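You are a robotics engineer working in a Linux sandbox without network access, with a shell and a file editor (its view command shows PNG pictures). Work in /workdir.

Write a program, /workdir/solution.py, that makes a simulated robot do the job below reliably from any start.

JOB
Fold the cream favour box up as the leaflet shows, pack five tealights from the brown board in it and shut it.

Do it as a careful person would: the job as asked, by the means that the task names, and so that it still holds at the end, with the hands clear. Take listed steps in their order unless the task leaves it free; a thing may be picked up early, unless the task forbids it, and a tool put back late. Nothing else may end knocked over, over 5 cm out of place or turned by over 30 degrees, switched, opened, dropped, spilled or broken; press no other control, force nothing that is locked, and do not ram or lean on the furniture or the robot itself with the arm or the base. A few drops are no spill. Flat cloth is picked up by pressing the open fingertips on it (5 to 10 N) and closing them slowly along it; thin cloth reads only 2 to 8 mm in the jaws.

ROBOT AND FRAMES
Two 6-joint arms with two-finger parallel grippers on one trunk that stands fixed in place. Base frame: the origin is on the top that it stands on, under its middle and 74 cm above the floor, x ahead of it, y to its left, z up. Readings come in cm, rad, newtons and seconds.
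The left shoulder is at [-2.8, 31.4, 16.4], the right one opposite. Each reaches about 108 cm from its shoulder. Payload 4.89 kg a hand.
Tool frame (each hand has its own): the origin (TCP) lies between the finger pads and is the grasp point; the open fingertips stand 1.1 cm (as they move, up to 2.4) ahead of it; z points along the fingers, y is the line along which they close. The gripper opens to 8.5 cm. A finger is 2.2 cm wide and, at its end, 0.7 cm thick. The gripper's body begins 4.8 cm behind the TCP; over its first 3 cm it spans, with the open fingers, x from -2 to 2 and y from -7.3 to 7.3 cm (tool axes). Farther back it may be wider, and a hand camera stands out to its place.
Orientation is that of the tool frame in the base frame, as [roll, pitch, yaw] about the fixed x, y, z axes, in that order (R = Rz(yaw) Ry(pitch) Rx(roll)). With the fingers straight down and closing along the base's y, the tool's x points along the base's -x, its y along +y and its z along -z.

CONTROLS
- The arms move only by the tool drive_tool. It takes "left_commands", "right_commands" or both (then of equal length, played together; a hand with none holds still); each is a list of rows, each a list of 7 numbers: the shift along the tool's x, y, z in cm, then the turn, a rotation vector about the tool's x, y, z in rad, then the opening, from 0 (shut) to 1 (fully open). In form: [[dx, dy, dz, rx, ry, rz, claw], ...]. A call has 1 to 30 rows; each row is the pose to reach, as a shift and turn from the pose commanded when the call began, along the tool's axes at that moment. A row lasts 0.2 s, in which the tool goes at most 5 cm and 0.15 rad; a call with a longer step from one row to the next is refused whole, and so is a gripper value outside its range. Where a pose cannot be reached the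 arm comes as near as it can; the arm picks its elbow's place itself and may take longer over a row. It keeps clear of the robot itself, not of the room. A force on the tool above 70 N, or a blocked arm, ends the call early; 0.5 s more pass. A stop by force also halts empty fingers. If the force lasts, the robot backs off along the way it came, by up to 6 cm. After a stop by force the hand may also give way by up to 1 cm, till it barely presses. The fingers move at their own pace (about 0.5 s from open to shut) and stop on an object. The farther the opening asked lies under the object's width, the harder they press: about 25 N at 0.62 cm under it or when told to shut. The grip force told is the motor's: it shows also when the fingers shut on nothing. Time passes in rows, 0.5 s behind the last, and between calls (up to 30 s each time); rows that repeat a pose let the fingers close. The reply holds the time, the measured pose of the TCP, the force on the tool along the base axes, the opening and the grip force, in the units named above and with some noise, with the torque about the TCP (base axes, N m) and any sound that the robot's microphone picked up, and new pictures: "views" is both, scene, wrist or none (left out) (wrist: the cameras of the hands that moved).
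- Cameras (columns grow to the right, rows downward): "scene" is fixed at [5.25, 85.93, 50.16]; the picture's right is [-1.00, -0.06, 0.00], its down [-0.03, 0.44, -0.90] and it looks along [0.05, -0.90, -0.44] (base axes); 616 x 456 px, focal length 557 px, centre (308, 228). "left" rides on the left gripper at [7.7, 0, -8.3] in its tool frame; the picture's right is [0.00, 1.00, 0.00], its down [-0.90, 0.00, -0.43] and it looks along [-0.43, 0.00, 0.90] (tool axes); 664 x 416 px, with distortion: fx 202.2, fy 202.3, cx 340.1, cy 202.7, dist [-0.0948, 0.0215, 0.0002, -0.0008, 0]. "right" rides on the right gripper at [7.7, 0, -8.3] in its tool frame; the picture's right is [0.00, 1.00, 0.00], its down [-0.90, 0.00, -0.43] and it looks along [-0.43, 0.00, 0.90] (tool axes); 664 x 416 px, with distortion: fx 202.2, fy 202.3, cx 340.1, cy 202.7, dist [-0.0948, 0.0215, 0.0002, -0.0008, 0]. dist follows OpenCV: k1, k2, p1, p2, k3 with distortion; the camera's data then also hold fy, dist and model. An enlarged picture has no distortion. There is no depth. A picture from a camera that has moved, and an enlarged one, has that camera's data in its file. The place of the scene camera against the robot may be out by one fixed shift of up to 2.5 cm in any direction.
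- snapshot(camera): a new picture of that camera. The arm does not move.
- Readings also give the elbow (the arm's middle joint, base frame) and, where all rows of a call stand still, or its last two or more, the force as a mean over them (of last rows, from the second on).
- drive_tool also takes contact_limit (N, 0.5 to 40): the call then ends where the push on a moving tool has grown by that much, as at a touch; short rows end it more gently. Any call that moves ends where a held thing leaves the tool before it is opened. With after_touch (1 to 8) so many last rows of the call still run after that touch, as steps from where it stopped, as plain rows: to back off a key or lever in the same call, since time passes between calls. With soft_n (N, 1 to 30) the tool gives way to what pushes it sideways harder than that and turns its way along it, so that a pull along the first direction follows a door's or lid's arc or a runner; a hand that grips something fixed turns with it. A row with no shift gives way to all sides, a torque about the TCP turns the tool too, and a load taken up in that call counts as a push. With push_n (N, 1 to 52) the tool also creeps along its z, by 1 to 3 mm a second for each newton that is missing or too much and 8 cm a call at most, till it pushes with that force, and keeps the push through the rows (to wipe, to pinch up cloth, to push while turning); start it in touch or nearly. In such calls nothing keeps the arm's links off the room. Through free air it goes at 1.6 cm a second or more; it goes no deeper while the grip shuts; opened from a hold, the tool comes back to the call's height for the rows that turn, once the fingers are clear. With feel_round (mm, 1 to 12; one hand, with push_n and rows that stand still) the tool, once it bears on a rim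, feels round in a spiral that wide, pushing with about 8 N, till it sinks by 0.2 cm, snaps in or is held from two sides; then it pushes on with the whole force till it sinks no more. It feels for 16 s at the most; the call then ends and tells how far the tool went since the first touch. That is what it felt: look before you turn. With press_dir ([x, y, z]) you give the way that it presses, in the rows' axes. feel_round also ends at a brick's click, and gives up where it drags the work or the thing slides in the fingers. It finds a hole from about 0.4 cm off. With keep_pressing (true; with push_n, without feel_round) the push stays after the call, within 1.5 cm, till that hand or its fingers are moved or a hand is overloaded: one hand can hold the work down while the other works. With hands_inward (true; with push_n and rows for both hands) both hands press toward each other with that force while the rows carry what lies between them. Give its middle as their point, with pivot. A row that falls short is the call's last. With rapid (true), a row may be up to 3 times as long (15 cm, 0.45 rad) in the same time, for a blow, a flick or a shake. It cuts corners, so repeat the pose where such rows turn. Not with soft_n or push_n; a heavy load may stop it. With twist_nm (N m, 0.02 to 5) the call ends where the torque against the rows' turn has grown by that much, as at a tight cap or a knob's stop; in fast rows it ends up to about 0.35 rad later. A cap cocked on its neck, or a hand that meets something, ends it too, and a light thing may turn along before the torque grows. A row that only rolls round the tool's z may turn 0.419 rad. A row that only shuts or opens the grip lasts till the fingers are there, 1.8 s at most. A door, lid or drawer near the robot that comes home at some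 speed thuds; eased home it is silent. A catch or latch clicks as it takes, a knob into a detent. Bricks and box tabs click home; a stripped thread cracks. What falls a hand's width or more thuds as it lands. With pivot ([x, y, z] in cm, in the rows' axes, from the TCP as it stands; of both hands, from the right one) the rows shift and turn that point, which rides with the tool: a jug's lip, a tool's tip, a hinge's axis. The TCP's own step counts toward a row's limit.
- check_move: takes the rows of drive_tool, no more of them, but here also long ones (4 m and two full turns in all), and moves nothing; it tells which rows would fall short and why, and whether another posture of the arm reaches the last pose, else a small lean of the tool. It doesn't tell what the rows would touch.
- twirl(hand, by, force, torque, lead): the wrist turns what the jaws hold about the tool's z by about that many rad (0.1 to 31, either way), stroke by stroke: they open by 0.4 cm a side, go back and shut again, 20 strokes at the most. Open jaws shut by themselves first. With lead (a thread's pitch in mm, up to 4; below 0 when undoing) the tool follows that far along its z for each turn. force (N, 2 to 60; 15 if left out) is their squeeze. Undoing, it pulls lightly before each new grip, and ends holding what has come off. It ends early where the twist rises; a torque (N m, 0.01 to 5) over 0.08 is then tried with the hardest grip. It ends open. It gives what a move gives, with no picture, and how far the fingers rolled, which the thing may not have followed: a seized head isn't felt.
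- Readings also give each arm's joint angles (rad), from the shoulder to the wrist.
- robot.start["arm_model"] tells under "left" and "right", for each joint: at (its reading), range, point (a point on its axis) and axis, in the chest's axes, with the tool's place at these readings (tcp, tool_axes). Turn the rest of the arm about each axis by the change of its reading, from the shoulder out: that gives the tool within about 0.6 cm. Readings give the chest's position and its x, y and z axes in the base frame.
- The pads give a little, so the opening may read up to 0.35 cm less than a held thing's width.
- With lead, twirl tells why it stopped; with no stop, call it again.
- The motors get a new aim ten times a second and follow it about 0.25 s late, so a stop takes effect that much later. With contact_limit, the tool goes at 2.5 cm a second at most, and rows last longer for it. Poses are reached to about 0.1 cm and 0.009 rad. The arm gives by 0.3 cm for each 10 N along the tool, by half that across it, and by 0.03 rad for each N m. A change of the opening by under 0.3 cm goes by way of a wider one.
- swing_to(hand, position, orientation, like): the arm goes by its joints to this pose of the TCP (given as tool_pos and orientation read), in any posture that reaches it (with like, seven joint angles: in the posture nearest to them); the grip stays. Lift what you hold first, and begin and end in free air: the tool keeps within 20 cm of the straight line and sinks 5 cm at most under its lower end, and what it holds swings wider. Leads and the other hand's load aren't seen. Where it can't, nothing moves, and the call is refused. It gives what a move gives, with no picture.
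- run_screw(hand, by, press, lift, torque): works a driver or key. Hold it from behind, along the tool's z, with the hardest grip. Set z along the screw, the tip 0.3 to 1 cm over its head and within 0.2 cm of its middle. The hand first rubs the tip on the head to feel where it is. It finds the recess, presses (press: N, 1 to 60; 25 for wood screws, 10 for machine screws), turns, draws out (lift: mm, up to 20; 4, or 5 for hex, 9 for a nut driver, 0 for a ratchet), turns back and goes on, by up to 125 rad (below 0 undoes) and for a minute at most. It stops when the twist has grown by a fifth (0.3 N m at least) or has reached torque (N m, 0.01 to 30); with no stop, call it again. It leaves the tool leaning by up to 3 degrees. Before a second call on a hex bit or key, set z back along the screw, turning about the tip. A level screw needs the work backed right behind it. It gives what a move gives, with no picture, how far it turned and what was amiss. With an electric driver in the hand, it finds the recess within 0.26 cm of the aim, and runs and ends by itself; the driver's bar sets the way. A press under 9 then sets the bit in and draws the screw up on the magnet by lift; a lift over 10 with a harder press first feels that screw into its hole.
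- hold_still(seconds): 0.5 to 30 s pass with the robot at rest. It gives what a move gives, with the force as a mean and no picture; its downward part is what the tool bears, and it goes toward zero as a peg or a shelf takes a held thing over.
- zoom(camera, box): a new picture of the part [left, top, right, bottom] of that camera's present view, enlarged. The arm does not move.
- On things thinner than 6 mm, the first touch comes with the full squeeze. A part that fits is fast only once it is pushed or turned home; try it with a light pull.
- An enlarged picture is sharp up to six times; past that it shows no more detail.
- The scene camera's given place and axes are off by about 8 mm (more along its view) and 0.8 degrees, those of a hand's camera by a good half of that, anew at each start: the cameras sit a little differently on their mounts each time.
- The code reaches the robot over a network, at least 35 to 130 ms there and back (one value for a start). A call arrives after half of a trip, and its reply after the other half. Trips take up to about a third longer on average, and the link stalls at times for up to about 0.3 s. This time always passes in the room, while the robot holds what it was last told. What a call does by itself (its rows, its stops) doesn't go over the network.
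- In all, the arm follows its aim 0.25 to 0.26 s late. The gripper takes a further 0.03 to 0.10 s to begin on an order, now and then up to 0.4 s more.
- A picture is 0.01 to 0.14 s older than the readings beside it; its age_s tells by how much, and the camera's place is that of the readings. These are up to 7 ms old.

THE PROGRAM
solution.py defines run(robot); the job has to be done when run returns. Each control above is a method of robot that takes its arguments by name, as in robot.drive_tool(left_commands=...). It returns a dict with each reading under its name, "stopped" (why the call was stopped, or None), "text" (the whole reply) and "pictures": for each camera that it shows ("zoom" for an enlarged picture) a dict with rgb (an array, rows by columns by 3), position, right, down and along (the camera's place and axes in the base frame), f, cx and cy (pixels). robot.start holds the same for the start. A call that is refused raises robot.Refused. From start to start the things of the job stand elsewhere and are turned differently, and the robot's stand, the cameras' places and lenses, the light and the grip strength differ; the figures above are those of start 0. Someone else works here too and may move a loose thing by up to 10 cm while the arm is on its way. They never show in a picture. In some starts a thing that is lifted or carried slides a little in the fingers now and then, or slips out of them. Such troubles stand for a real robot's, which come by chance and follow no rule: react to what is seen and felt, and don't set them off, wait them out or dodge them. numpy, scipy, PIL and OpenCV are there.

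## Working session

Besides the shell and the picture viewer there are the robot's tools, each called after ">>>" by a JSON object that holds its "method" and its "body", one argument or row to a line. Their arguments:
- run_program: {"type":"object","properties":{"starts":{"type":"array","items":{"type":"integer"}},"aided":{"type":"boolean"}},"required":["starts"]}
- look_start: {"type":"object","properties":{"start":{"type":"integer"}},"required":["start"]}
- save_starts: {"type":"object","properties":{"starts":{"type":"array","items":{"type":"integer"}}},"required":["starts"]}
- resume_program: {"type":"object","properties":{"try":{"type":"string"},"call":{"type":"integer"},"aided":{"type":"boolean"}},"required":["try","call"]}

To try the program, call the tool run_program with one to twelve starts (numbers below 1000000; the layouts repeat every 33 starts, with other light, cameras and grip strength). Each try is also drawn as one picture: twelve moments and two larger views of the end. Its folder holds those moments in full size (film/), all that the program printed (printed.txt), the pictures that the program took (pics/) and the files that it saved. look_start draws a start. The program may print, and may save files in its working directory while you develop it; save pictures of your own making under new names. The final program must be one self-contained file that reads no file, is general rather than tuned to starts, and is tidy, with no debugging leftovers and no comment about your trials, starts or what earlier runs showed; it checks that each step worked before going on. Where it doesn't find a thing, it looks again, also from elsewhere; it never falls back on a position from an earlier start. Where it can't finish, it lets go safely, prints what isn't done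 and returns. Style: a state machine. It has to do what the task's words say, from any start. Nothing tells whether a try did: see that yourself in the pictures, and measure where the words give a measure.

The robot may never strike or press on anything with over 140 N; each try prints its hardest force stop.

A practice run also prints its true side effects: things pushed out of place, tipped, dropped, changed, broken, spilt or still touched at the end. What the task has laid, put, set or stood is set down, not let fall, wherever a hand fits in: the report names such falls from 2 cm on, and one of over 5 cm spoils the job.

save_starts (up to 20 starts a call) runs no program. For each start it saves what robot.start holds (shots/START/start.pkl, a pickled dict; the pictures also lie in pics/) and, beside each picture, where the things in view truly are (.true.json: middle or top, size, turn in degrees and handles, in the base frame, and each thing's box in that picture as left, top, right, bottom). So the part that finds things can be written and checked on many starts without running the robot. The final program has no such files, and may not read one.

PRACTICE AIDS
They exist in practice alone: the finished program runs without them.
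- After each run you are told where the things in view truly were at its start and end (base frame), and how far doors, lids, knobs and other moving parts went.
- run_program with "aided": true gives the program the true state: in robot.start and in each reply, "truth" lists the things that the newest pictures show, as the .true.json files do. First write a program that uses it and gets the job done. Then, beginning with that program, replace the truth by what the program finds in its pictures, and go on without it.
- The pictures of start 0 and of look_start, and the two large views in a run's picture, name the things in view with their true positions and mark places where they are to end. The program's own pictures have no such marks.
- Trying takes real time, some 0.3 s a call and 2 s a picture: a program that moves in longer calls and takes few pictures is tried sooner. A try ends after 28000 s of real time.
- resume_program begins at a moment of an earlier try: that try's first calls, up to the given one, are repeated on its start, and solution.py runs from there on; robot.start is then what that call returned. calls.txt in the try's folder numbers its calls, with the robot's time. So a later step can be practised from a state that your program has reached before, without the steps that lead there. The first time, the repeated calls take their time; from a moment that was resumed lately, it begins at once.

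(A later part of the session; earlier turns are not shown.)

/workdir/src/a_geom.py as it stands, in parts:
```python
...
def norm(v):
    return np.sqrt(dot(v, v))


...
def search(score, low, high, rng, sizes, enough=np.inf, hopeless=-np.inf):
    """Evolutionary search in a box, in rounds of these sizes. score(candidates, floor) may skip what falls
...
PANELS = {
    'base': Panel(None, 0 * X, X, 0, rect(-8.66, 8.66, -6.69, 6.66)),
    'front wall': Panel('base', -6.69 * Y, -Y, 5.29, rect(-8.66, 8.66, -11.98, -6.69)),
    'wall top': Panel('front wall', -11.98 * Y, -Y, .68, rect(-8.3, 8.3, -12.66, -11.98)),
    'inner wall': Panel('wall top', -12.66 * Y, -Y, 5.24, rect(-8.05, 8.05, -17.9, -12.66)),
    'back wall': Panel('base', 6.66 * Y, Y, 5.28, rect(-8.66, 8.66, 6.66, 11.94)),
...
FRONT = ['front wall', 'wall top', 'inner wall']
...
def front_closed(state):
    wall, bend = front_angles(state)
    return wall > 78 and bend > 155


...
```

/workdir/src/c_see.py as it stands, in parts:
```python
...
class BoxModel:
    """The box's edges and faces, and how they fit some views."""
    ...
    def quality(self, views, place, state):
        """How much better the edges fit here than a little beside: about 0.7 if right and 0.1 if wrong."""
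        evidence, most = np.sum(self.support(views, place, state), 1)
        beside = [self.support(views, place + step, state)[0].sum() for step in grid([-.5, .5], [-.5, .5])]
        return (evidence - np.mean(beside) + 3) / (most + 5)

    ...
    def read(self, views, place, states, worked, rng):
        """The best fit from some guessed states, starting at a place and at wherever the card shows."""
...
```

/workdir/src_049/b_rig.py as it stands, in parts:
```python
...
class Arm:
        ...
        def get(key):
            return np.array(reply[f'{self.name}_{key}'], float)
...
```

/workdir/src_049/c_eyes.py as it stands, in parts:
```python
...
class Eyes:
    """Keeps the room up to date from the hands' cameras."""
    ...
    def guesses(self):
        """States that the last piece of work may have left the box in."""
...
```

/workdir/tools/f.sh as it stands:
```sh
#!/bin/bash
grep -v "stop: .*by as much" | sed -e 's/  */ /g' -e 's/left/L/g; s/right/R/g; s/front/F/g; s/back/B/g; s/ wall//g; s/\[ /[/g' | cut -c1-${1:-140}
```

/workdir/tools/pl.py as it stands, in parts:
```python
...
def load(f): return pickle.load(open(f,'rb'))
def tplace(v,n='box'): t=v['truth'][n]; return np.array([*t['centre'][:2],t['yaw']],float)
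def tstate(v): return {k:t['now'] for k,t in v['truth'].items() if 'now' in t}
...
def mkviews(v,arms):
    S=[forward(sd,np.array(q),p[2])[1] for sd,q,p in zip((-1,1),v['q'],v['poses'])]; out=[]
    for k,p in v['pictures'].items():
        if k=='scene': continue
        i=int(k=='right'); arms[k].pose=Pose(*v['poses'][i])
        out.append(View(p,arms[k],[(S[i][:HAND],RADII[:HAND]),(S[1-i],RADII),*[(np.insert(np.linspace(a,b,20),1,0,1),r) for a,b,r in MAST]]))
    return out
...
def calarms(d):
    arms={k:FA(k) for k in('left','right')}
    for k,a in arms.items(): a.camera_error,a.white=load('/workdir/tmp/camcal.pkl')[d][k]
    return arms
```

```bash
cd /workdir; cat > tools/reg2.py <<'EOF'
"""older runs: re-read saved views with the present code"""
exec(open('/workdir/tools/pl.py').read())
exec(open('/workdir/src/c_eyes.py').read())
class R: pass
M=BoxModel(); I=load('tmp/index.pkl'); n=0
for d in load('tmp/camcal.pkl'):
    if not re.search(sys.argv[1],d): continue
    arms=calarms(d); prev={}
    for f,v in I[d]:
        if v['tag']!='view' or 'box' not in v['seen']: continue
        tr={k:x for k,x in tstate(v).items() if k in v['seen'] and k in PANELS}; guess=dict(v['state']); worked={k for k in guess if guess[k]!=prev.get(k,0)}
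        E=Eyes.__new__(Eyes); E.room=R(); E.room.state,E.room.worked,E.seen_state=guess,worked,prev; prev={**guess,**tr}
        if abs(guess.get('back wall',0)-prev.get('back wall',0))>30 or prev.get('lid',0)>20 or prev.get('front wall',0)>5: worked|={'lid','back wall'} if prev.get('lid',0)>20 else set()
        elif np.random.rand()<.7: continue
        w=mkviews(load(f),arms); _,p,s=M.read(w,v['box'],list(E.guesses()),worked,np.random.default_rng(0)); q=M.quality(w,p,s); n+=1
        e=p-tplace(v); e[2]=(e[2]+180)%360-180
        off={k:(round(s.get(k,0)),round(a)) for k,a in tr.items() if abs(s.get(k,0)-a)>12 and not(k in FRONT and front_closed(s) and tr.get('front wall',90)>85)}
        if off or norm(e*[1,1,.25])>.5 or q<.42: print(f[5:-4],e,round(q,2),off,flush=True)
print(n)
EOF
timeout 550 python3 tools/reg2.py '04[0-4]' | tools/f.sh 200 & timeout 550 python3 tools/reg2.py '04[56]' | tools/f.sh 200; wait
```

```text
045_start11/v039 [0.05 0.06 0.05] 0.79 {'inner': (125, 64), 'wall top': (120, 52), 'F': (89, 51)}
045_start11/v060 [-1.13 7.74 -1.68] 0.24 {'R F ear': (-13, 89), 'inner': (0, 63), 'wall top': (35, 53), 'F': (15, 52), 'L side': (113, 91), 'L F ear': (0, 88), 'L wing': (95, 75)}
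045_start11/v061 [0.03 0.05 -0.06] 0.57 {'lid': (0, 19), 'flap': (119, 75)}
045_start17/v062 [-0.12 0.1 -0.45] 0.62 {'flap': (20, 61)}
045_start23/v028 [0.05 0.05 0.12] 0.45 {'F': (0, 50), 'wall top': (0, 52), 'inner': (0, 48)}
045_start23/v031 [0.1 -0.14 -0.24] 0.6 {'inner': (48, 26)}
045_start26/v006 [-0.05 0.07 0.06] 0.74 {'L B ear': (-47, -33)}
046_start11/v028 [13.5 10.11 46.22] 0.15 {'inner': (0, 94), 'wall top': (0, 15), 'L side': (89, 39)}
046_start11/v029 [-11.76 14.89 -79.79] 0.1 {'wall top': (15, 0), 'R side': (15, 88), 'B': (0, 31), 'F': (90, -5)}
046_start34/v073 [-0.09 -0.5 -0.42] 0.66 {'L B ear': (135, 90), 'B': (106, 88), 'lid': (70, 92), 'L wing': (60, 95)}
120
042_start17/v028 [-0.03 0.04 -0.47] 0.44 {'F': (0, 41), 'wall top': (0, 42), 'inner': (0, 34)}
043_start1/v026 [0. 0.14 -0.45] 0.61 {'F': (0, 48), 'wall top': (0, 52)}
043_start17/v065 [0.1 1.1 0.1] 0.63 {}
171
```

```bash
cd /workdir; (TAG=a timeout 500 python3 tools/dry.py 1 2 22 &  TAG=b timeout 500 python3 tools/dry.py 14 7 28; wait); grep -a "plan lid\|at .* lid" tmp/drya.txt tmp/dryb.txt | cut -c1-150; grep -a "plan tealight" tmp/drya.txt | head -5
```

```text
1 00000110100000000 DONE bad 0 sim 818 cpu 17
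14 01000011010000000 DONE bad 0 sim 892 cpu 35
2 01011010120000010 DONE bad 0 sim 934 cpu 47
7 11001111010000000 DONE bad 0 sim 920 cpu 31
22 11001111010000000 DONE bad 0 sim 932 cpu 74
28 01001112100000010 DONE bad 0 sim 952 cpu 85
tmp/drya.txt: plan lid 2.4 -1 [-0.03 -6.44 -5.02  1.56  0.81 -6.7   0.29 -0.49 94.03]
tmp/drya.txt: plan lid 2.4 1 [-0.96 -4.45  9.85  1.17 -0.67 -6.7  -0.4  -0.52 89.83]
tmp/drya.txt: plan lid 2.2 -1 [ -1.07  -5.59 -14.93   1.34   0.9   -6.7    0.21  -0.56  96.24]
tmp/dryb.txt: plan lid 2.2 -1 [   2.     -4.18    9.59    1.03    4.15   -6.7     0.56   -0.36 -124.8 ]
tmp/dryb.txt: plan lid 2.4 -1 [ -2.    -4.7   18.66   0.25  -0.5   -6.7    0.35  -0.55 -97.9 ]
tmp/dryb.txt: plan lid 2.2 -1 [ 1.11 -6.57 10.33  1.53  3.34 -6.7   0.28 -0.54 82.74]
 plan tealight 2.6 -1 [   3.18 -138.13    0.2     1.92]
 plan tealight 2.6 -1 [   3.89 -114.48    0.17    1.56]
 plan tealight 2.6 -1 [ 0.19 37.28 -0.06  0.44]
 plan tealight 2.6 -1 [   0.04 -134.35    0.34    1.53]
 plan tealight 2.5 -1 [   0.13 -127.87    2.72    1.97]
```

>>> {"method": "run_program", "body": {
  "starts": [352,358,360,336,334,330,339,359,346,349,331,357],
  "aided": true
}}

```text
start 352: the program ran to its end; ended at 1469 s after 628 calls; force stops 0; side effects: none; picture: runs/050_start352/film.png
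truly, at the start (base frame, cm): cream favour box middle [5.4, 20.5, 0.2], turned -155.0 degrees; tealight middle [3.6, -16.6, 1.9], turned -110.0 degrees; cream favour box inside top [5.4, 20.4, 0.3], turned -155.0 degrees; tealight middle [19.1, -12.6, 1.9], turned -59.0 degrees; tealight middle [21.3, -21.3, 1.9], turned -42.0 degrees; tealight middle [5.8, -25.3, 1.9], turned -93.0 degrees; tealight middle [12.5, -18.9, 1.9], turned -76.0 degrees; box leaflet middle [39.2, 14.3, 13.3], turned -90.0 degrees; cream favour box left lid wing middle [22.4, 8.1, 0.2], turned to 0.0 degrees (shut 90.0, open 0.0); cream favour box lid flap middle [16.6, -3.5, 0.2], turned to 0.0 degrees (shut 90.0, open 0.0); cream favour box lid middle [13.0, 4.1, 0.2], turned to -0.0 degrees (shut 90.0, open 0.0); cream favour box left back ear middle [19.5, 16.9, 0.2], turned to 0.0 degrees (shut 90.0, open 0.0); brown board middle [12.5, -18.9, 0.5], turned -76.0 degrees
truly, at the end (base frame, cm): cream favour box middle [17.3, 5.9, 0.2], turned 50.0 degrees; cream favour box inside top [17.2, 6.0, 0.3], turned 50.0 degrees; cream favour box wall top middle [22.2, 1.8, 5.4], turned to 93.3 degrees (shut 90.0, open 0.0); cream favour box front wall middle [22.5, 1.6, 2.8], turned to 89.5 degrees (shut 90.0, open 0.0); cream favour box inner wall middle [21.9, 2.1, 2.8], turned to 85.9 degrees (shut 90.0, open 0.0); cream favour box lid middle [16.8, 6.3, 5.1], turned to 95.1 degrees (shut 90.0, open 0.0); cream favour box left side middle [11.8, -0.7, 2.8], turned to 89.8 degrees (shut 90.0, open 0.0); cream favour box left lid wing middle [11.9, 0.1, 3.2], turned to 97.7 degrees (shut 90.0, open 0.0); cream favour box right side middle [22.9, 12.5, 2.8], turned to 89.8 degrees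 (shut 90.0, open 0.0); brown board middle [12.7, -20.1, 0.5], turned -75.0 degrees; cream favour box back wall middle [12.2, 10.2, 2.8], turned to 87.8 degrees (shut 90.0, open 0.0); box leaflet middle [40.3, 14.1, 13.3], turned -92.0 degrees
truly, parts that move: cream favour box left lid wing turns from 90 (shut) to 0 (open) degrees: 0 at the start, 0 to 163.7 on the way, 97.7 at the end; cream favour box lid flap turns from 90 (shut) to 0 (open) degrees: 0 at the start, 0 to 128.8 on the way, 84.6 at the end; cream favour box lid turns from 90 (shut) to 0 (open) degrees: -0 at the start, -68.2 to 95.1 on the way, 95.1 at the end; cream favour box left back ear turns from 90 (shut) to 0 (open) degrees: 0 at the start, -53.6 to 149.1 on the way, 88.5 at the end; cream favour box back wall turns from 90 (shut) to 0 (open) degrees: -0 at the start, -0.6 to 90.4 on the way, 87.8 at the end; cream favour box right back ear turns from 90 (shut) to 0 (open) degrees: 0 at the start, -71 to 150.1 on the way, 89.1 at the end; cream favour box right side turns from 90 (shut) to 0 (open) degrees: -0 at the start, -0 to 158.6 on the way, 89.8 at the end; cream favour box left side turns from 90 (shut) to 0 (open) degrees: -0 at the start, -0 to 153.3 on the way, 89.8 at the end
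fold_lid_flap: the card is not at the expected height
fold_lid_flap: the card is not at the expected height
The box is folded, packed and shut.

start 358: the program ran to its end; ended at 967 s after 423 calls; force stops 1, the hardest at 74 N; side effects: favour left back ear is still touched; picture: runs/050_start358/film.png
truly, at the start (base frame, cm): cream favour box middle [3.8, 21.4, 0.2], turned 143.0 degrees; tealight middle [8.8, -23.7, 1.9], turned -82.0 degrees; cream favour box inside top [3.7, 21.2, 0.3], turned 143.0 degrees; tealight middle [1.4, -29.2, 1.9], turned -99.0 degrees; tealight middle [0.3, -20.3, 1.9], turned -116.0 degrees; tealight middle [17.3, -27.1, 1.9], turned -48.0 degrees; tealight middle [16.1, -18.1, 1.9], turned -65.0 degrees; box leaflet middle [37.1, 18.4, 13.3], turned -85.0 degrees
truly, at the end (base frame, cm): cream favour box middle [6.4, 10.7, 0.2], turned 126.0 degrees; tealight middle [8.8, -23.7, 1.9], turned -82.0 degrees; cream favour box inside top [6.2, 10.6, 0.3], turned 126.0 degrees; tealight middle [1.4, -29.2, 1.9], turned -99.0 degrees; tealight middle [0.3, -20.3, 1.9], turned -116.0 degrees; tealight middle [17.3, -27.1, 1.9], turned -48.0 degrees; tealight middle [16.1, -18.1, 1.9], turned -65.0 degrees; cream favour box inner wall middle [12.8, 15.4, 6.9], turned to 10.0 degrees (shut 90.0, open 0.0); cream favour box left back ear middle [4.7, 2.4, 2.8], turned to 89.5 degrees (shut 90.0, open 0.0); cream favour box left side middle [11.5, 3.8, 2.8], turned to 90.1 degrees (shut 90.0, open 0.0); cream favour box wall top middle [14.2, 16.5, 4.6], turned to 67.7 degrees (shut 90.0, open 0.0); cream favour box left front ear middle [14.9, 9.9, 2.8], turned to 88.5 degrees (shut 90.0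, open 0.0); cream favour box right back ear middle [-2.2, 11.5, 2.8], turned to 87.1 degrees (shut 90.0, open 0.0); cream favour box right side middle [1.3, 17.7, 2.8], turned to 90.8 degrees (shut 90.0, open 0.0); cream favour box front wall middle [13.1, 15.7, 2.3], turned to 51.9 degrees (shut 90.0, open 0.0); cream favour box right front ear middle [8.1, 19.1, 2.8], turned to 89.2 degrees (shut 90.0, open 0.0)
truly, parts that move: cream favour box back wall turns from 90 (shut) to 0 (open) degrees: -0 at the start, -0.4 to 0.8 on the way, 0 at the end; cream favour box left back ear turns from 90 (shut) to 0 (open) degrees: 0 at the start, -55.3 to 144.3 on the way, 89.5 at the end; cream favour box left side turns from 90 (shut) to 0 (open) degrees: -0 at the start, -0.1 to 153.8 on the way, 90.1 at the end; cream favour box lid turns from 90 (shut) to 0 (open) degrees: -0 at the start, -0.1 to 0.1 on the way, 0.1 at the end; cream favour box right back ear turns from 90 (shut) to 0 (open) degrees: 0 at the start, -60.2 to 150.2 on the way, 87.1 at the end; cream favour box right side turns from 90 (shut) to 0 (open) degrees: 0 at the start, 0 to 155.3 on the way, 90.8 at the end; cream favour box front wall turns from 90 (shut) to 0 (open) degrees: -0 at the start, -0.1 to 91.3 on the way, 51.9 at the end; cream favour box left lid wing turns from 90 (shut) to 0 (open) degrees: 0 at the start, 0 to 0 on the way, 0 at the end
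fold_front: the card is not at the expected height
fold_front: the inner wall does not come down
fold_front: the inner wall does not come down
fold_front: the inner wall does not come down
fold_front: stopped in row 3 (right hand): the force on the tool passed its limit at 74 N (the readings are from after the stop); the commanded pose is now the measured one
Not done: the tray is not folded; the left wing is not folded; the right wing is not folded; the flap is not folded; only 0 tealights are packed; the lid is not shut

start 360: the program ran to its end; ended at 1053 s after 474 calls; force stops 1, the hardest at 70 N; side effects: none; picture: runs/050_start360/film.png
truly, at the start (base frame, cm): cream favour box middle [9.4, 27.0, 0.2], turned -7.0 degrees; tealight middle [21.8, -31.2, 1.9], turned -69.0 degrees; tealight middle [6.3, -27.6, 1.9], turned -120.0 degrees; tealight middle [15.1, -25.0, 1.9], turned -103.0 degrees; tealight middle [23.9, -22.4, 1.9], turned -86.0 degrees; box leaflet middle [37.7, 10.3, 13.3], turned -97.0 degrees
truly, at the end (base frame, cm): cream favour box middle [14.0, 9.2, 0.2], turned -20.0 degrees; cream favour box wall top middle [11.8, 3.2, 5.5], turned to 85.7 degrees (shut 90.0, open 0.0); cream favour box front wall middle [11.7, 2.9, 2.8], turned to 89.5 degrees (shut 90.0, open 0.0); cream favour box inner wall middle [12.0, 3.6, 2.9], turned to 93.5 degrees (shut 90.0, open 0.0); cream favour box lid middle [14.3, 9.8, 5.3], turned to 93.4 degrees (shut 90.0, open 0.0); cream favour box right lid wing middle [21.6, 6.8, 3.4], turned to 97.7 degrees (shut 90.0, open 0.0); cream favour box right side middle [22.1, 6.2, 2.8], turned to 90.5 degrees (shut 90.0, open 0.0); cream favour box left side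 middle [5.9, 12.2, 2.8], turned to 89.7 degrees (shut 90.0, open 0.0); cream favour box back wall middle [16.4, 15.5, 2.8], turned to 87.7 degrees (shut 90.0, open 0.0); brown board middle [15.1, -25.0, 0.5], turned -103.0 degrees; box leaflet middle [37.7, 10.3, 13.3], turned -97.0 degrees
truly, parts that move: cream favour box front wall turns from 90 (shut) to 0 (open) degrees: -0 at the start, -0.2 to 90.9 on the way, 89.5 at the end; cream favour box right side turns from 90 (shut) to 0 (open) degrees: -0 at the start, -0 to 150 on the way, 90.5 at the end; cream favour box right front ear turns from 90 (shut) to 0 (open) degrees: -0 at the start, -41.5 to 146.1 on the way, 89.6 at the end; cream favour box wall top turns from 90 (shut) to 0 (open) degrees: -0 at the start, -0 to 96.5 on the way, 85.7 at the end; cream favour box back wall turns from 90 (shut) to 0 (open) degrees: -0 at the start, -0.8 to 90.5 on the way, 87.7 at the end; cream favour box inner wall turns from 90 (shut) to 0 (open) degrees: 0 at the start, 0 to 109.3 on the way, 93.5 at the end; cream favour box right back ear turns from 90 (shut) to 0 (open) degrees: 0 at the start, -41.5 to 149 on the way, 89.5 at the end; cream favour box left side turns from 90 (shut) to 0 (open) degrees: -0 at the start, -0 to 154 on the way, 89.7 at the end
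start: stopped in row 15 (right hand): the force on the tool passed its limit at 70 N (the readings are from after the stop); the commanded pose is now the measured one
The box is folded, packed and shut.

start 336: the program ran to its end; ended at 1175 s after 525 calls; force stops 0; side effects: none; picture: runs/050_start336/film.png
truly, at the start (base frame, cm): cream favour box middle [8.2, 20.1, 0.2], turned -144.0 degrees; tealight middle [29.3, -18.4, 1.9], turned -88.0 degrees; cream favour box inside top [8.3, 20.0, 0.3], turned -144.0 degrees; tealight middle [20.4, -20.7, 1.9], turned -105.0 degrees; tealight middle [27.0, -27.1, 1.9], turned -71.0 degrees; tealight middle [13.8, -14.3, 1.9], turned -139.0 degrees; tealight middle [11.5, -23.1, 1.9], turned -122.0 degrees; box leaflet middle [43.5, 14.6, 13.3], turned -88.0 degrees; cream favour box lid flap middle [23.6, -1.4, 0.2], turned to 0.0 degrees (shut 90.0, open 0.0); cream favour box left lid wing middle [27.2, 11.0, 0.2], turned to 0.0 degrees (shut 90.0, open 0.0); brown board middle [20.4, -20.7, 0.5], turned -105.0 degrees
truly, at the end (base frame, cm): cream favour box middle [21.3, 2.9, 0.2], turned 13.0 degrees; cream favour box inside top [21.3, 3.1, 0.3], turned 13.0 degrees; cream favour box lid middle [21.2, 3.6, 5.2], turned to 94.3 degrees (shut 90.0, open 0.0); cream favour box wall top middle [22.8, -3.3, 5.4], turned to 92.3 degrees (shut 90.0, open 0.0); cream favour box back wall middle [19.8, 9.5, 2.8], turned to 87.8 degrees (shut 90.0, open 0.0); cream favour box left side middle [12.9, 1.0, 2.8], turned to 90.0 degrees (shut 90.0, open 0.0); cream favour box lid flap middle [22.6, -2.5, 2.8], turned to 85.5 degrees (shut 90.0, open 0.0); cream favour box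 inner wall middle [22.7, -2.9, 2.8], turned to 86.9 degrees (shut 90.0, open 0.0); cream favour box front wall middle [22.9, -3.6, 2.8], turned to 89.5 degrees (shut 90.0, open 0.0); cream favour box right lid wing middle [29.0, 5.2, 3.3], turned to 96.1 degrees (shut 90.0, open 0.0); cream favour box right side middle [29.8, 4.9, 2.8], turned to 89.7 degrees (shut 90.0, open 0.0); box leaflet middle [43.5, 14.6, 13.3], turned -88.0 degrees; brown board middle [20.4, -20.7, 0.5], turned -105.0 degrees
truly, parts that move: cream favour box lid flap turns from 90 (shut) to 0 (open) degrees: 0 at the start, 0 to 127.4 on the way, 85.5 at the end; cream favour box left lid wing turns from 90 (shut) to 0 (open) degrees: 0 at the start, 0 to 160.8 on the way, 94.9 at the end; cream favour box left back ear turns from 90 (shut) to 0 (open) degrees: 0 at the start, -65.5 to 150 on the way, 89.5 at the end; cream favour box back wall turns from 90 (shut) to 0 (open) degrees: -0 at the start, -0.6 to 90.5 on the way, 87.8 at the end; cream favour box right back ear turns from 90 (shut) to 0 (open) degrees: 0 at the start, -55.5 to 146.7 on the way, 87.1 at the end; cream favour box right side turns from 90 (shut) to 0 (open) degrees: -0 at the start, -0 to 153.8 on the way, 89.7 at the end; cream favour box lid turns from 90 (shut) to 0 (open) degrees: -0 at the start, -0.2 to 94.4 on the way, 94.3 at the end; cream favour box left side turns from 90 (shut) to 0 (open) degrees: -0 at the start, -0 to 156.9 on the way, 90 at the end
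The box is folded, packed and shut.

start 334: the program ran to its end; ended at 1128 s after 498 calls; force stops 0; side effects: none; picture: runs/050_start334/film.png
truly, at the start (base frame, cm): cream favour box middle [8.2, 21.5, 0.2], turned -172.0 degrees; tealight middle [15.1, -31.0, 1.9], turned -175.0 degrees; cream favour box inside top [8.3, 21.3, 0.3], turned -172.0 degrees; tealight middle [9.7, -13.5, 1.9], turned 151.0 degrees; tealight middle [6.3, -29.1, 1.9], turned -158.0 degrees; tealight middle [12.4, -22.2, 1.9], turned 168.0 degrees; tealight middle [18.5, -15.4, 1.9], turned 134.0 degrees; box leaflet middle [43.1, 7.0, 13.3], turned -104.0 degrees; cream favour box left lid wing middle [20.9, 4.7, 0.2], turned to 0.0 degrees (shut 90.0, open 0.0); cream favour box left back ear middle [20.7, 13.9, 0.2], turned to 0.0 degrees (shut 90.0, open 0.0); cream favour box lid flap middle [12.0, -4.7, 0.2], turned to 0.0 degrees (shut 90.0, open 0.0); cream favour box lid middle [10.8, 3.5, 0.2], turned to -0.0 degrees (shut 90.0, open 0.0)
truly, at the end (base frame, cm): cream favour box middle [22.6, 14.3, 0.2], turned -24.0 degrees; cream favour box wall top middle [20.0, 8.5, 5.5], turned to 87.9 degrees (shut 90.0, open 0.0); cream favour box front wall middle [19.9, 8.2, 2.8], turned to 89.5 degrees (shut 90.0, open 0.0); cream favour box inner wall middle [20.1, 8.9, 2.9], turned to 91.4 degrees (shut 90.0, open 0.0); cream favour box lid flap middle [20.3, 9.3, 3.2], turned to 87.1 degrees (shut 90.0, open 0.0); cream favour box lid middle [22.9, 15.0, 5.4], turned to 92.6 degrees (shut 90.0, open 0.0); cream favour box right lid wing middle [30.1, 11.5, 3.5], turned to 94.9 degrees (shut 90.0, open 0.0); cream favour box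 right side middle [30.5, 10.8, 2.8], turned to 90.3 degrees (shut 90.0, open 0.0); cream favour box left side middle [14.7, 17.9, 2.8], turned to 89.9 degrees (shut 90.0, open 0.0); cream favour box back wall middle [25.3, 20.5, 2.8], turned to 87.7 degrees (shut 90.0, open 0.0); box leaflet middle [43.1, 7.0, 13.3], turned -104.0 degrees; brown board middle [12.4, -22.2, 0.5], turned 168.0 degrees
truly, parts that move: cream favour box left lid wing turns from 90 (shut) to 0 (open) degrees: 0 at the start, 0 to 161.5 on the way, 96.3 at the end; cream favour box left back ear turns from 90 (shut) to 0 (open) degrees: 0 at the start, -57.8 to 149.7 on the way, 87.7 at the end; cream favour box lid flap turns from 90 (shut) to 0 (open) degrees: 0 at the start, 0 to 130.8 on the way, 87.1 at the end; cream favour box lid turns from 90 (shut) to 0 (open) degrees: -0 at the start, -0.6 to 93.1 on the way, 92.6 at the end; cream favour box back wall turns from 90 (shut) to 0 (open) degrees: -0 at the start, -0.4 to 90.5 on the way, 87.7 at the end; cream favour box right back ear turns from 90 (shut) to 0 (open) degrees: 0 at the start, -59.3 to 149.7 on the way, 88 at the end; cream favour box left side turns from 90 (shut) to 0 (open) degrees: -0 at the start, -0 to 154.6 on the way, 89.9 at the end; cream favour box right side turns from 90 (shut) to 0 (open) degrees: -0 at the start, -0 to 155 on the way, 90.3 at the end
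survey: the leaflet is not in sight
survey: the leaflet is not in sight
The box is folded, packed and shut.

start 330: the program ran to its end; ended at 1230 s after 549 calls; force stops 0; side effects: none; picture: runs/050_start330/film.png
truly, at the start (base frame, cm): cream favour box middle [14.0, 17.5, 0.2], turned -170.0 degrees; tealight middle [9.6, -24.2, 1.9], turned -87.0 degrees; tealight middle [17.4, -19.4, 1.9], turned -70.0 degrees; tealight middle [1.4, -20.1, 1.9], turned -121.0 degrees; tealight middle [1.9, -29.1, 1.9], turned -104.0 degrees; tealight middle [17.8, -28.4, 1.9], turned -53.0 degrees; box leaflet middle [40.6, -1.9, 13.3], turned -105.0 degrees; cream favour box left lid wing middle [27.3, 1.1, 0.2], turned to 0.0 degrees (shut 90.0, open 0.0); cream favour box left back ear middle [26.8, 10.3, 0.2], turned to 0.0 degrees (shut 90.0, open 0.0)
truly, at the end (base frame, cm): cream favour box lid middle [19.9, 5.6, 5.3], turned to 93.8 degrees (shut 90.0, open 0.0); cream favour box wall top middle [18.6, -1.3, 5.4], turned to 94.0 degrees (shut 90.0, open 0.0); cream favour box back wall middle [21.1, 11.5, 2.8], turned to 87.7 degrees (shut 90.0, open 0.0); cream favour box left side middle [11.3, 6.6, 2.8], turned to 89.7 degrees (shut 90.0, open 0.0); cream favour box lid flap middle [18.7, -0.5, 2.9], turned to 85.9 degrees (shut 90.0, open 0.0); cream favour box inner wall middle [18.6, -1.0, 2.8], turned to 85.2 degrees (shut 90.0, open 0.0); cream favour box front wall middle [18.5, -1.7, 2.8], turned to 89.5 degrees (shut 90.0, open 0.0); cream favour box right lid wing middle [27.7, 3.8, 3.3], turned to 97.9 degrees (shut 90.0, open 0.0); cream favour box right side middle [28.3, 3.3, 2.8], turned to 89.8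 degrees (shut 90.0, open 0.0); box leaflet middle [40.6, -1.9, 13.3], turned -105.0 degrees; brown board middle [9.6, -24.2, 0.5], turned -87.0 degrees
truly, parts that move: cream favour box left lid wing turns from 90 (shut) to 0 (open) degrees: 0 at the start, 0 to 160.4 on the way, 95.6 at the end; cream favour box left back ear turns from 90 (shut) to 0 (open) degrees: 0 at the start, -34.2 to 150.2 on the way, 89.5 at the end; cream favour box back wall turns from 90 (shut) to 0 (open) degrees: -0 at the start, -0.8 to 90.5 on the way, 87.7 at the end; cream favour box right back ear turns from 90 (shut) to 0 (open) degrees: 0 at the start, -69.3 to 149.9 on the way, 87.8 at the end; cream favour box right side turns from 90 (shut) to 0 (open) degrees: -0 at the start, -0 to 158.1 on the way, 89.8 at the end; cream favour box lid turns from 90 (shut) to 0 (open) degrees: -0 at the start, -1.3 to 93.8 on the way, 93.8 at the end; cream favour box left side turns from 90 (shut) to 0 (open) degrees: -0 at the start, -0 to 148.3 on the way, 89.7 at the end; cream favour box front wall turns from 90 (shut) to 0 (open) degrees: -0 at the start, -0.1 to 90.6 on the way, 89.5 at the end
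shut_lid: the box has moved
The box is folded, packed and shut.

start 339: the program ran to its end; ended at 550 s after 242 calls; force stops 0; side effects: none; picture: runs/050_start339/film.png
truly, at the start (base frame, cm): cream favour box middle [6.8, 22.3, 0.2], turned 156.0 degrees; tealight middle [11.8, -22.0, 1.9], turned -176.0 degrees; cream favour box inside top [6.7, 22.2, 0.3], turned 156.0 degrees; tealight middle [6.8, -14.3, 1.9], turned 167.0 degrees; tealight middle [15.8, -13.7, 1.9], turned 150.0 degrees; tealight middle [16.8, -29.7, 1.9], turned -159.0 degrees; tealight middle [7.8, -30.3, 1.9], turned -142.0 degrees; box leaflet middle [41.9, 6.5, 13.3], turned -79.0 degrees; cream favour box left back ear middle [13.3, 9.3, 0.2], turned to 0.0 degrees (shut 90.0, open 0.0); cream favour box left lid wing middle [8.6, 1.3, 0.2], turned to 0.0 degrees (shut 90.0, open 0.0); cream favour box left side middle [17.1, 17.7, 0.2], turned to -0.0 degrees (shut 90.0, open 0.0); brown board middle [11.8, -22.0, 0.5], turned -176.0 degrees; cream favour box left front ear middle [20.9, 26.2, 0.2], turned to -0.0 degrees (shut 90.0, open 0.0)
truly, at the end (base frame, cm): cream favour box middle [6.8, 22.3, 0.2], turned 156.0 degrees; tealight middle [11.8, -22.0, 1.9], turned -176.0 degrees; cream favour box inside top [6.7, 22.2, 0.3], turned 156.0 degrees; tealight middle [6.8, -14.3, 1.9], turned 167.0 degrees; tealight middle [15.8, -13.7, 1.9], turned 150.0 degrees; tealight middle [16.8, -29.7, 1.9], turned -159.0 degrees; tealight middle [7.8, -30.3, 1.9], turned -142.0 degrees; cream favour box back wall middle [3.0, 13.8, 0.2], turned to -0.0 degrees (shut 90.0, open 0.0); cream favour box left back ear middle [13.3, 9.3, 0.2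], turned to 0.0 degrees (shut 90.0, open 0.0); cream favour box left side middle [17.1, 17.7, 0.2], turned to -0.0 degrees (shut 90.0, open 0.0); cream favour box lid middle [-0.6, 5.8, 0.2], turned to 0.0 degrees (shut 90.0, open 0.0); cream favour box left lid wing middle [8.6, 1.3, 0.2], turned to 0.0 degrees (shut 90.0, open 0.0); cream favour box right back ear middle [-7.3, 18.5, 0.2], turned to 0.0 degrees (shut 90.0, open 0.0); cream favour box front wall middle [10.6, 30.8, 0.2], turned to -0.0 degrees (shut 90.0, open 0.0); cream favour box right side middle [-3.5, 26.9, 0.2], turned to -0.0 degrees (shut 90.0, open 0.0); cream favour box left front ear middle [20.9, 26.2, 0.2], turned to -0.0 degrees (shut 90.0, open 0.0)
truly, parts that move: cream favour box left back ear turns from 90 (shut) to 0 (open) degrees: 0 at the start, 0 to 0 on the way, 0 at the end; cream favour box left lid wing turns from 90 (shut) to 0 (open) degrees: 0 at the start, 0 to 0 on the way, 0 at the end; cream favour box left side turns from 90 (shut) to 0 (open) degrees: -0 at the start, -0 to -0 on the way, -0 at the end; cream favour box left front ear turns from 90 (shut) to 0 (open) degrees: -0 at the start, -0 to -0 on the way, -0 at the end; cream favour box back wall turns from 90 (shut) to 0 (open) degrees: -0 at the start, -0 to -0 on the way, -0 at the end; cream favour box lid turns from 90 (shut) to 0 (open) degrees: 0 at the start, 0 to 0 on the way, 0 at the end; cream favour box right back ear turns from 90 (shut) to 0 (open) degrees: 0 at the start, 0 to 0 on the way, 0 at the end; cream favour box right lid wing turns from 90 (shut) to 0 (open) degrees: 0 at the start, 0 to 0 on the way, 0 at the end
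survey: the views of the blank do not agree
survey: the views of the blank do not agree
survey: the views of the blank do not agree
survey: the views of the blank do not agree
survey: the views of the blank do not agree
survey: the views of the blank do not agree
survey: the views of the blank do not agree
survey: the views of the blank do not agree
survey: the views of the blank do not agree
survey: the views of the blank do not agree
survey: the views of the blank do not agree
survey: the views of the blank do not agree
survey: the views of the blank do not agree
survey: the views of the blank do not agree
Not done: the tray is not folded; the left wing is not folded; the right wing is not folded; the flap is not folded; only 0 tealights are packed; the lid is not shut

start 359: the program ran to its end; ended at 1160 s after 505 calls; force stops 0; side effects: none; picture: runs/050_start359/film.png
truly, at the start (base frame, cm): cream favour box middle [16.7, -26.5, 0.2], turned 169.0 degrees; tealight middle [15.4, 20.0, 1.9], turned 54.0 degrees; cream favour box inside top [16.7, -26.6, 0.3], turned 169.0 degrees; tealight middle [-0.6, 20.7, 1.9], turned 105.0 degrees; tealight middle [15.8, 29.0, 1.9], turned 71.0 degrees; tealight middle [7.6, 24.9, 1.9], turned 88.0 degrees; cream favour box left front ear middle [29.6, -19.5, 0.2], turned to -0.0 degrees (shut 90.0, open 0.0); brown board middle [7.6, 24.9, 0.5], turned 88.0 degrees; cream favour box inner wall middle [19.6, -11.5, 0.2], turned to 0.0 degrees (shut 90.0, open 0.0); large taped parcel middle [30.0, 83.0, 9.0], turned 178.0 degrees; cream favour box wall top middle [19.0, -14.4, 0.2], turned to -0.0 degrees (shut 90.0, open 0.0)
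truly, at the end (base frame, cm): cream favour box middle [22.1, -6.0, 0.2], turned -80.0 degrees; cream favour box wall top middle [15.9, -7.1, 5.5], turned to 80.4 degrees (shut 90.0, open 0.0); cream favour box front wall middle [15.5, -7.1, 2.8], turned to 89.5 degrees (shut 90.0, open 0.0); cream favour box inner wall middle [16.2, -7.0, 3.0], turned to 98.7 degrees (shut 90.0, open 0.0); cream favour box lid flap middle [16.7, -6.9, 2.9], turned to 85.8 degrees (shut 90.0, open 0.0); cream favour box lid middle [22.8, -5.8, 5.3], turned to 94.0 degrees (shut 90.0, open 0.0); cream favour box left lid wing middle [21.2, 2.0, 3.3], turned to 97.4 degrees (shut 90.0, open 0.0); cream favour box left side middle [20.6, 2.6, 2.8], turned to 89.7 degrees (shut 90.0, open 0.0); cream favour box right side middle [23.6, -14.5, 2.8], turned to 90.1 degrees (shut 90.0, open 0.0); cream favour box back wall middle [28.8, -4.8, 2.8], turned to 87.7 degrees (shut 90.0, open 0.0); box leaflet middle [-19.4, -15.0, 13.3], turned 91.0 degrees; brown board middle [7.6, 24.9, 0.5], turned 88.0 degrees
truly, parts that move: cream favour box left front ear turns from 90 (shut) to 0 (open) degrees: -0 at the start, -48.3 to 149.7 on the way, 89.6 at the end; cream favour box inner wall turns from 90 (shut) to 0 (open) degrees: 0 at the start, 0 to 109.7 on the way, 98.7 at the end; cream favour box wall top turns from 90 (shut) to 0 (open) degrees: -0 at the start, -0 to 97.7 on the way, 80.4 at the end; cream favour box left side turns from 90 (shut) to 0 (open) degrees: -0 at the start, -0 to 151.8 on the way, 89.7 at the end; cream favour box back wall turns from 90 (shut) to 0 (open) degrees: -0 at the start, -0.7 to 90.5 on the way, 87.7 at the end; cream favour box left back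 ear turns from 90 (shut) to 0 (open) degrees: 0 at the start, -48.3 to 150 on the way, 88.1 at the end; cream favour box front wall turns from 90 (shut) to 0 (open) degrees: -0 at the start, -0.1 to 91.1 on the way, 89.5 at the end; cream favour box lid turns from 90 (shut) to 0 (open) degrees: -0 at the start, -0.1 to 94.2 on the way, 94 at the end
The box is folded, packed and shut.

start 346: the program ran to its end; ended at 1177 s after 524 calls; force stops 0; side effects: none; picture: runs/050_start346/film.png
truly, at the start (base frame, cm): cream favour box middle [9.1, -20.8, 0.2], turned 6.0 degrees; tealight middle [22.2, 26.2, 1.9], turned 71.0 degrees; cream favour box inside top [9.1, -20.6, 0.3], turned 6.0 degrees; tealight middle [6.2, 26.7, 1.9], turned 122.0 degrees; tealight middle [5.9, 17.7, 1.9], turned 105.0 degrees; tealight middle [14.0, 21.9, 1.9], turned 88.0 degrees; tealight middle [21.9, 17.2, 1.9], turned 54.0 degrees; large taped parcel middle [30.0, 83.0, 9.0], turned 178.0 degrees; cream favour box right lid wing middle [17.3, -1.4, 0.2], turned to 0.0 degrees (shut 90.0, open 0.0); cream favour box right back ear middle [19.4, -10.4, 0.2], turned to 0.0 degrees (shut 90.0, open 0.0)
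truly, at the end (base frame, cm): cream favour box middle [21.2, 3.8, 0.2], turned -174.0 degrees; tealight middle [26.2, 1.4, 1.3], turned -27.0 degrees; tealight middle [20.2, 0.7, 1.3], turned 99.0 degrees; tealight middle [16.4, 3.5, 1.3], turned -143.0 degrees; cream favour box wall top middle [20.5, 10.1, 5.5], turned to 82.1 degrees (shut 90.0, open 0.0); cream favour box front wall middle [20.5, 10.4, 2.8], turned to 89.5 degrees (shut 90.0, open 0.0); cream favour box inner wall middle [20.6, 9.7, 2.9], turned to 97.1 degrees (shut 90.0, open 0.0); cream favour box lid flap middle [20.6, 9.3, 3.1], turned to 87.0 degrees (shut 90.0, open 0.0); brown board middle [14.0, 21.9, 0.5], turned 88.0 degrees; cream favour box lid middle [21.3, 3.1, 5.4], turned to 92.8 degrees (shut 90.0, open 0.0); cream favour box left lid wing middle [29.2, 4.2, 3.4], turned to 96.7 degrees (shut 90.0, open 0.0); cream favour box left side middle [29.8, 4.7, 2.8], turned to 90.0 degrees (shut 90.0, open 0.0); cream favour box right lid wing middle [13.3, 2.5, 3.4], turned to 95.4 degrees (shut 90.0, open 0.0); cream favour box right side middle [12.6, 2.9, 2.8], turned to 89.9 degrees (shut 90.0, open 0.0); cream favour box right back ear middle [16.2, -3.1, 2.8], turned to 89.5 degrees (shut 90.0, open 0.0); cream favour box back wall middle [21.9, -2.9, 2.8], turned to 87.7 degrees (shut 90.0, open 0.0)
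truly, parts that move: cream favour box right lid wing turns from 90 (shut) to 0 (open) degrees: 0 at the start, 0 to 160.3 on the way, 95.4 at the end; cream favour box right back ear turns from 90 (shut) to 0 (open) degrees: 0 at the start, -50.5 to 147.1 on the way, 89.5 at the end; cream favour box right side turns from 90 (shut) to 0 (open) degrees: -0 at the start, -0 to 152.8 on the way, 89.9 at the end; cream favour box left side turns from 90 (shut) to 0 (open) degrees: -0 at the start, -0 to 156.1 on the way, 90 at the end; cream favour box front wall turns from 90 (shut) to 0 (open) degrees: -0 at the start, -0.1 to 90.5 on the way, 89.5 at the end; cream favour box back wall turns from 90 (shut) to 0 (open) degrees: -0 at the start, -1 to 90.5 on the way, 87.7 at the end; cream favour box wall top turns from 90 (shut) to 0 (open) degrees: -0 at the start, -0 to 97.9 on the way, 82.1 at the end; cream favour box left front ear turns from 90 (shut) to 0 (open) degrees: -0 at the start, -63.1 to 151 on the way, 89.6 at the end
inspect: no free way for the right arm
pack: a tealight has moved
The box is folded, packed and shut.

start 349: the program ran to its end; ended at 1087 s after 486 calls; force stops 0; side effects: none; picture: runs/050_start349/film.png
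truly, at the start (base frame, cm): cream favour box middle [14.2, -20.1, 0.2], turned 18.0 degrees; tealight middle [18.5, 14.6, 1.9], turned 48.0 degrees; cream favour box inside top [14.2, -19.9, 0.3], turned 18.0 degrees; tealight middle [3.8, 25.7, 1.9], turned 116.0 degrees; tealight middle [19.7, 23.5, 1.9], turned 65.0 degrees; tealight middle [2.6, 16.8, 1.9], turned 99.0 degrees; tealight middle [11.1, 20.1, 1.9], turned 82.0 degrees
truly, at the end (base frame, cm): cream favour box middle [22.1, 2.4, 0.2], turned -171.0 degrees; tealight middle [27.2, 0.3, 1.3], turned -170.0 degrees; tealight middle [21.4, -0.6, 1.3], turned 106.0 degrees; tealight middle [17.1, 1.4, 1.3], turned -144.0 degrees; cream favour box wall top middle [21.0, 8.7, 5.5], turned to 88.3 degrees (shut 90.0, open 0.0); cream favour box front wall middle [21.0, 9.0, 2.8], turned to 89.5 degrees (shut 90.0, open 0.0); cream favour box lid flap middle [21.2, 7.9, 3.2], turned to 87.4 degrees (shut 90.0, open 0.0); cream favour box inner wall middle [21.1, 8.3, 2.9], turned to 90.9 degrees (shut 90.0, open 0.0); cream favour box lid middle [22.2, 1.7, 5.4], turned to 92.4 degrees (shut 90.0, open 0.0); brown board middle [11.1, 20.1, 0.5], turned 82.0 degrees; cream favour box left lid wing middle [30.0, 3.3, 3.5], turned to 96.8 degrees (shut 90.0, open 0.0); cream favour box left side middle [30.6, 3.8, 2.8], turned to 90.2 degrees (shut 90.0, open 0.0); cream favour box right lid wing middle [14.3, 0.7, 3.5], turned to 96.1 degrees (shut 90.0, open 0.0); cream favour box right side middle [13.5, 1.0, 2.8], turned to 89.9 degrees (shut 90.0, open 0.0); cream favour box left back ear middle [28.7, -2.9, 2.8], turned to 89.5 degrees (shut 90.0, open 0.0); cream favour box back wall middle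 [23.2, -4.3, 2.8], turned to 87.6 degrees (shut 90.0, open 0.0)
truly, parts that move: cream favour box right side turns from 90 (shut) to 0 (open) degrees: -0 at the start, -0 to 152.7 on the way, 89.9 at the end; cream favour box right front ear turns from 90 (shut) to 0 (open) degrees: -0 at the start, -51.4 to 149.1 on the way, 89.6 at the end; cream favour box back wall turns from 90 (shut) to 0 (open) degrees: -0 at the start, -0.3 to 90.5 on the way, 87.6 at the end; cream favour box left side turns from 90 (shut) to 0 (open) degrees: -0 at the start, -0 to 154.6 on the way, 90.2 at the end; cream favour box left back ear turns from 90 (shut) to 0 (open) degrees: 0 at the start, -58 to 148.9 on the way, 89.5 at the end; cream favour box front wall turns from 90 (shut) to 0 (open) degrees: -0 at the start, -0.1 to 90.5 on the way, 89.5 at the end; cream favour box left front ear turns from 90 (shut) to 0 (open) degrees: -0 at the start, -58.1 to 150 on the way, 89.6 at the end; cream favour box wall top turns from 90 (shut) to 0 (open) degrees: -0 at the start, -0 to 97.8 on the way, 88.3 at the end
The box is folded, packed and shut.

start 331: the program ran to its end; ended at 985 s after 465 calls; force stops 0; side effects: none; picture: runs/050_start331/film.png
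truly, at the start (base frame, cm): cream favour box middle [18.1, 16.4, 0.2], turned 149.0 degrees; tealight middle [8.1, -24.6, 1.9], turned -115.0 degrees; cream favour box inside top [18.0, 16.3, 0.3], turned 149.0 degrees; tealight middle [24.0, -26.8, 1.9], turned -64.0 degrees; tealight middle [16.7, -21.2, 1.9], turned -98.0 degrees; tealight middle [9.3, -15.7, 1.9], turned -132.0 degrees; tealight middle [25.2, -17.9, 1.9], turned -81.0 degrees; box leaflet middle [47.1, 3.3, 13.3], turned -95.0 degrees; cream favour box left side middle [27.8, 10.5, 0.2], turned to -0.0 degrees (shut 90.0, open 0.0); cream favour box left front ear middle [32.6, 18.4, 0.2], turned to -0.0 degrees (shut 90.0, open 0.0); cream favour box left back ear middle [22.9, 2.7, 0.2], turned to 0.0 degrees (shut 90.0, open 0.0); cream favour box left lid wing middle [17.2, -4.6, 0.2], turned to 0.0 degrees (shut 90.0, open 0.0); cream favour box front wall middle [23.0, 24.4, 0.2], turned to -0.0 degrees (shut 90.0, open 0.0); cream favour box wall top middle [24.5, 26.9, 0.2], turned to -0.0 degrees (shut 90.0, open 0.0)
truly, at the end (base frame, cm): cream favour box middle [23.5, 5.9, 0.2], turned -5.0 degrees; cream favour box wall top middle [23.0, -0.4, 5.5], turned to 86.5 degrees (shut 90.0, open 0.0); cream favour box front wall middle [23.0, -0.7, 2.8], turned to 89.5 degrees (shut 90.0, open 0.0); cream favour box inner wall middle [23.0, 0.0, 2.9], turned to 92.7 degrees (shut 90.0, open 0.0); cream favour box lid flap middle [23.1, 0.4, 3.0], turned to 86.2 degrees (shut 90.0, open 0.0); cream favour box lid middle [23.6, 6.6, 5.3], turned to 93.6 degrees (shut 90.0, open 0.0); cream favour box right lid wing middle [31.5, 5.7, 3.4], turned to 96.2 degrees (shut 90.0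, open 0.0); cream favour box right side middle [32.1, 5.2, 2.8], turned to 90.8 degrees (shut 90.0, open 0.0); cream favour box left lid wing middle [15.6, 7.0, 3.4], turned to 96.3 degrees (shut 90.0, open 0.0); cream favour box left side middle [14.9, 6.6, 2.8], turned to 90.0 degrees (shut 90.0, open 0.0); brown board middle [16.7, -21.2, 0.5], turned -98.0 degrees; cream favour box back wall middle [24.1, 12.7, 2.8], turned to 87.7 degrees (shut 90.0, open 0.0); box leaflet middle [47.1, 3.3, 13.3], turned -95.0 degrees
truly, parts that move: cream favour box left side turns from 90 (shut) to 0 (open) degrees: -0 at the start, -0 to 156.2 on the way, 90 at the end; cream favour box left front ear turns from 90 (shut) to 0 (open) degrees: -0 at the start, -63.1 to 150.3 on the way, 89.6 at the end; cream favour box left back ear turns from 90 (shut) to 0 (open) degrees: 0 at the start, -63.1 to 148.8 on the way, 87.8 at the end; cream favour box left lid wing turns from 90 (shut) to 0 (open) degrees: 0 at the start, 0 to 162.2 on the way, 96.3 at the end; cream favour box front wall turns from 90 (shut) to 0 (open) degrees: -0 at the start, -0.1 to 90.5 on the way, 89.5 at the end; cream favour box wall top turns from 90 (shut) to 0 (open) degrees: -0 at the start, -0 to 97.8 on the way, 86.5 at the end; cream favour box back wall turns from 90 (shut) to 0 (open) degrees: -0 at the start, -0.4 to 90.5 on the way, 87.7 at the end; cream favour box lid turns from 90 (shut) to 0 (open) degrees: -0 at the start, -0.9 to 93.7 on the way, 93.6 at the end
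survey: the leaflet is not in sight
The box is folded, packed and shut.

start 357: the program ran to its end; ended at 1192 s after 531 calls; force stops 0; side effects: none; picture: runs/050_start357/film.png
truly, at the start (base frame, cm): cream favour box middle [8.3, 22.3, 0.2], turned 160.0 degrees; tealight middle [27.9, -23.8, 1.9], turned -62.0 degrees; cream favour box inside top [8.2, 22.1, 0.3], turned 160.0 degrees; tealight middle [28.9, -14.9, 1.9], turned -79.0 degrees; tealight middle [13.0, -13.1, 1.9], turned -130.0 degrees; tealight middle [12.0, -22.1, 1.9], turned -113.0 degrees; box leaflet middle [42.4, 20.6, 13.3], turned -96.0 degrees; brown board middle [20.4, -18.5, 0.5], turned -96.0 degrees
truly, at the end (base frame, cm): cream favour box middle [20.7, 8.9, 0.2], turned 70.0 degrees; cream favour box inside top [20.6, 9.0, 0.3], turned 70.0 degrees; cream favour box wall top middle [26.7, 6.7, 5.4], turned to 93.0 degrees (shut 90.0, open 0.0); cream favour box front wall middle [27.0, 6.6, 2.8], turned to 89.5 degrees (shut 90.0, open 0.0); cream favour box inner wall middle [26.3, 6.9, 2.8], turned to 86.2 degrees (shut 90.0, open 0.0); cream favour box lid middle [20.1, 9.1, 5.2], turned to 94.7 degrees (shut 90.0, open 0.0); cream favour box left lid wing middle [17.5, 1.6, 3.2], turned to 97.0 degrees (shut 90.0, open 0.0); cream favour box left side middle [17.8, 0.8, 2.8], turned to 89.9 degrees (shut 90.0, open 0.0); cream favour box right side middle [23.7, 17.0, 2.8], turned to 89.9 degrees (shut 90.0, open 0.0); cream favour box left back ear middle [12.8, 5.7, 2.8], turned to 89.5 degrees (shut 90.0, open 0.0); cream favour box back wall middle [14.4, 11.2, 2.8], turned to 87.8 degrees (shut 90.0, open 0.0); box leaflet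 middle [42.4, 20.6, 13.3], turned -96.0 degrees; brown board middle [20.4, -18.5, 0.5], turned -96.0 degrees
truly, parts that move: cream favour box back wall turns from 90 (shut) to 0 (open) degrees: -0 at the start, -0.5 to 90.5 on the way, 87.8 at the end; cream favour box left back ear turns from 90 (shut) to 0 (open) degrees: 0 at the start, -56.3 to 148.4 on the way, 89.5 at the end; cream favour box lid turns from 90 (shut) to 0 (open) degrees: -0 at the start, -0.1 to 94.7 on the way, 94.7 at the end; cream favour box left side turns from 90 (shut) to 0 (open) degrees: -0 at the start, -0 to 154.1 on the way, 89.9 at the end; cream favour box right back ear turns from 90 (shut) to 0 (open) degrees: 0 at the start, -62.6 to 150.1 on the way, 90 at the end; cream favour box right side turns from 90 (shut) to 0 (open) degrees: -0 at the start, -0 to 156 on the way, 89.9 at the end; cream favour box left lid wing turns from 90 (shut) to 0 (open) degrees: 0 at the start, 0 to 163.5 on the way, 97 at the end; cream favour box front wall turns from 90 (shut) to 0 (open) degrees: -0 at the start, -0.2 to 90.5 on the way, 89.5 at the end
survey: the leaflet is not in sight
turn_ear: a pose was out of reach
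pack: a tealight has moved
The box is folded, packed and shut.
```

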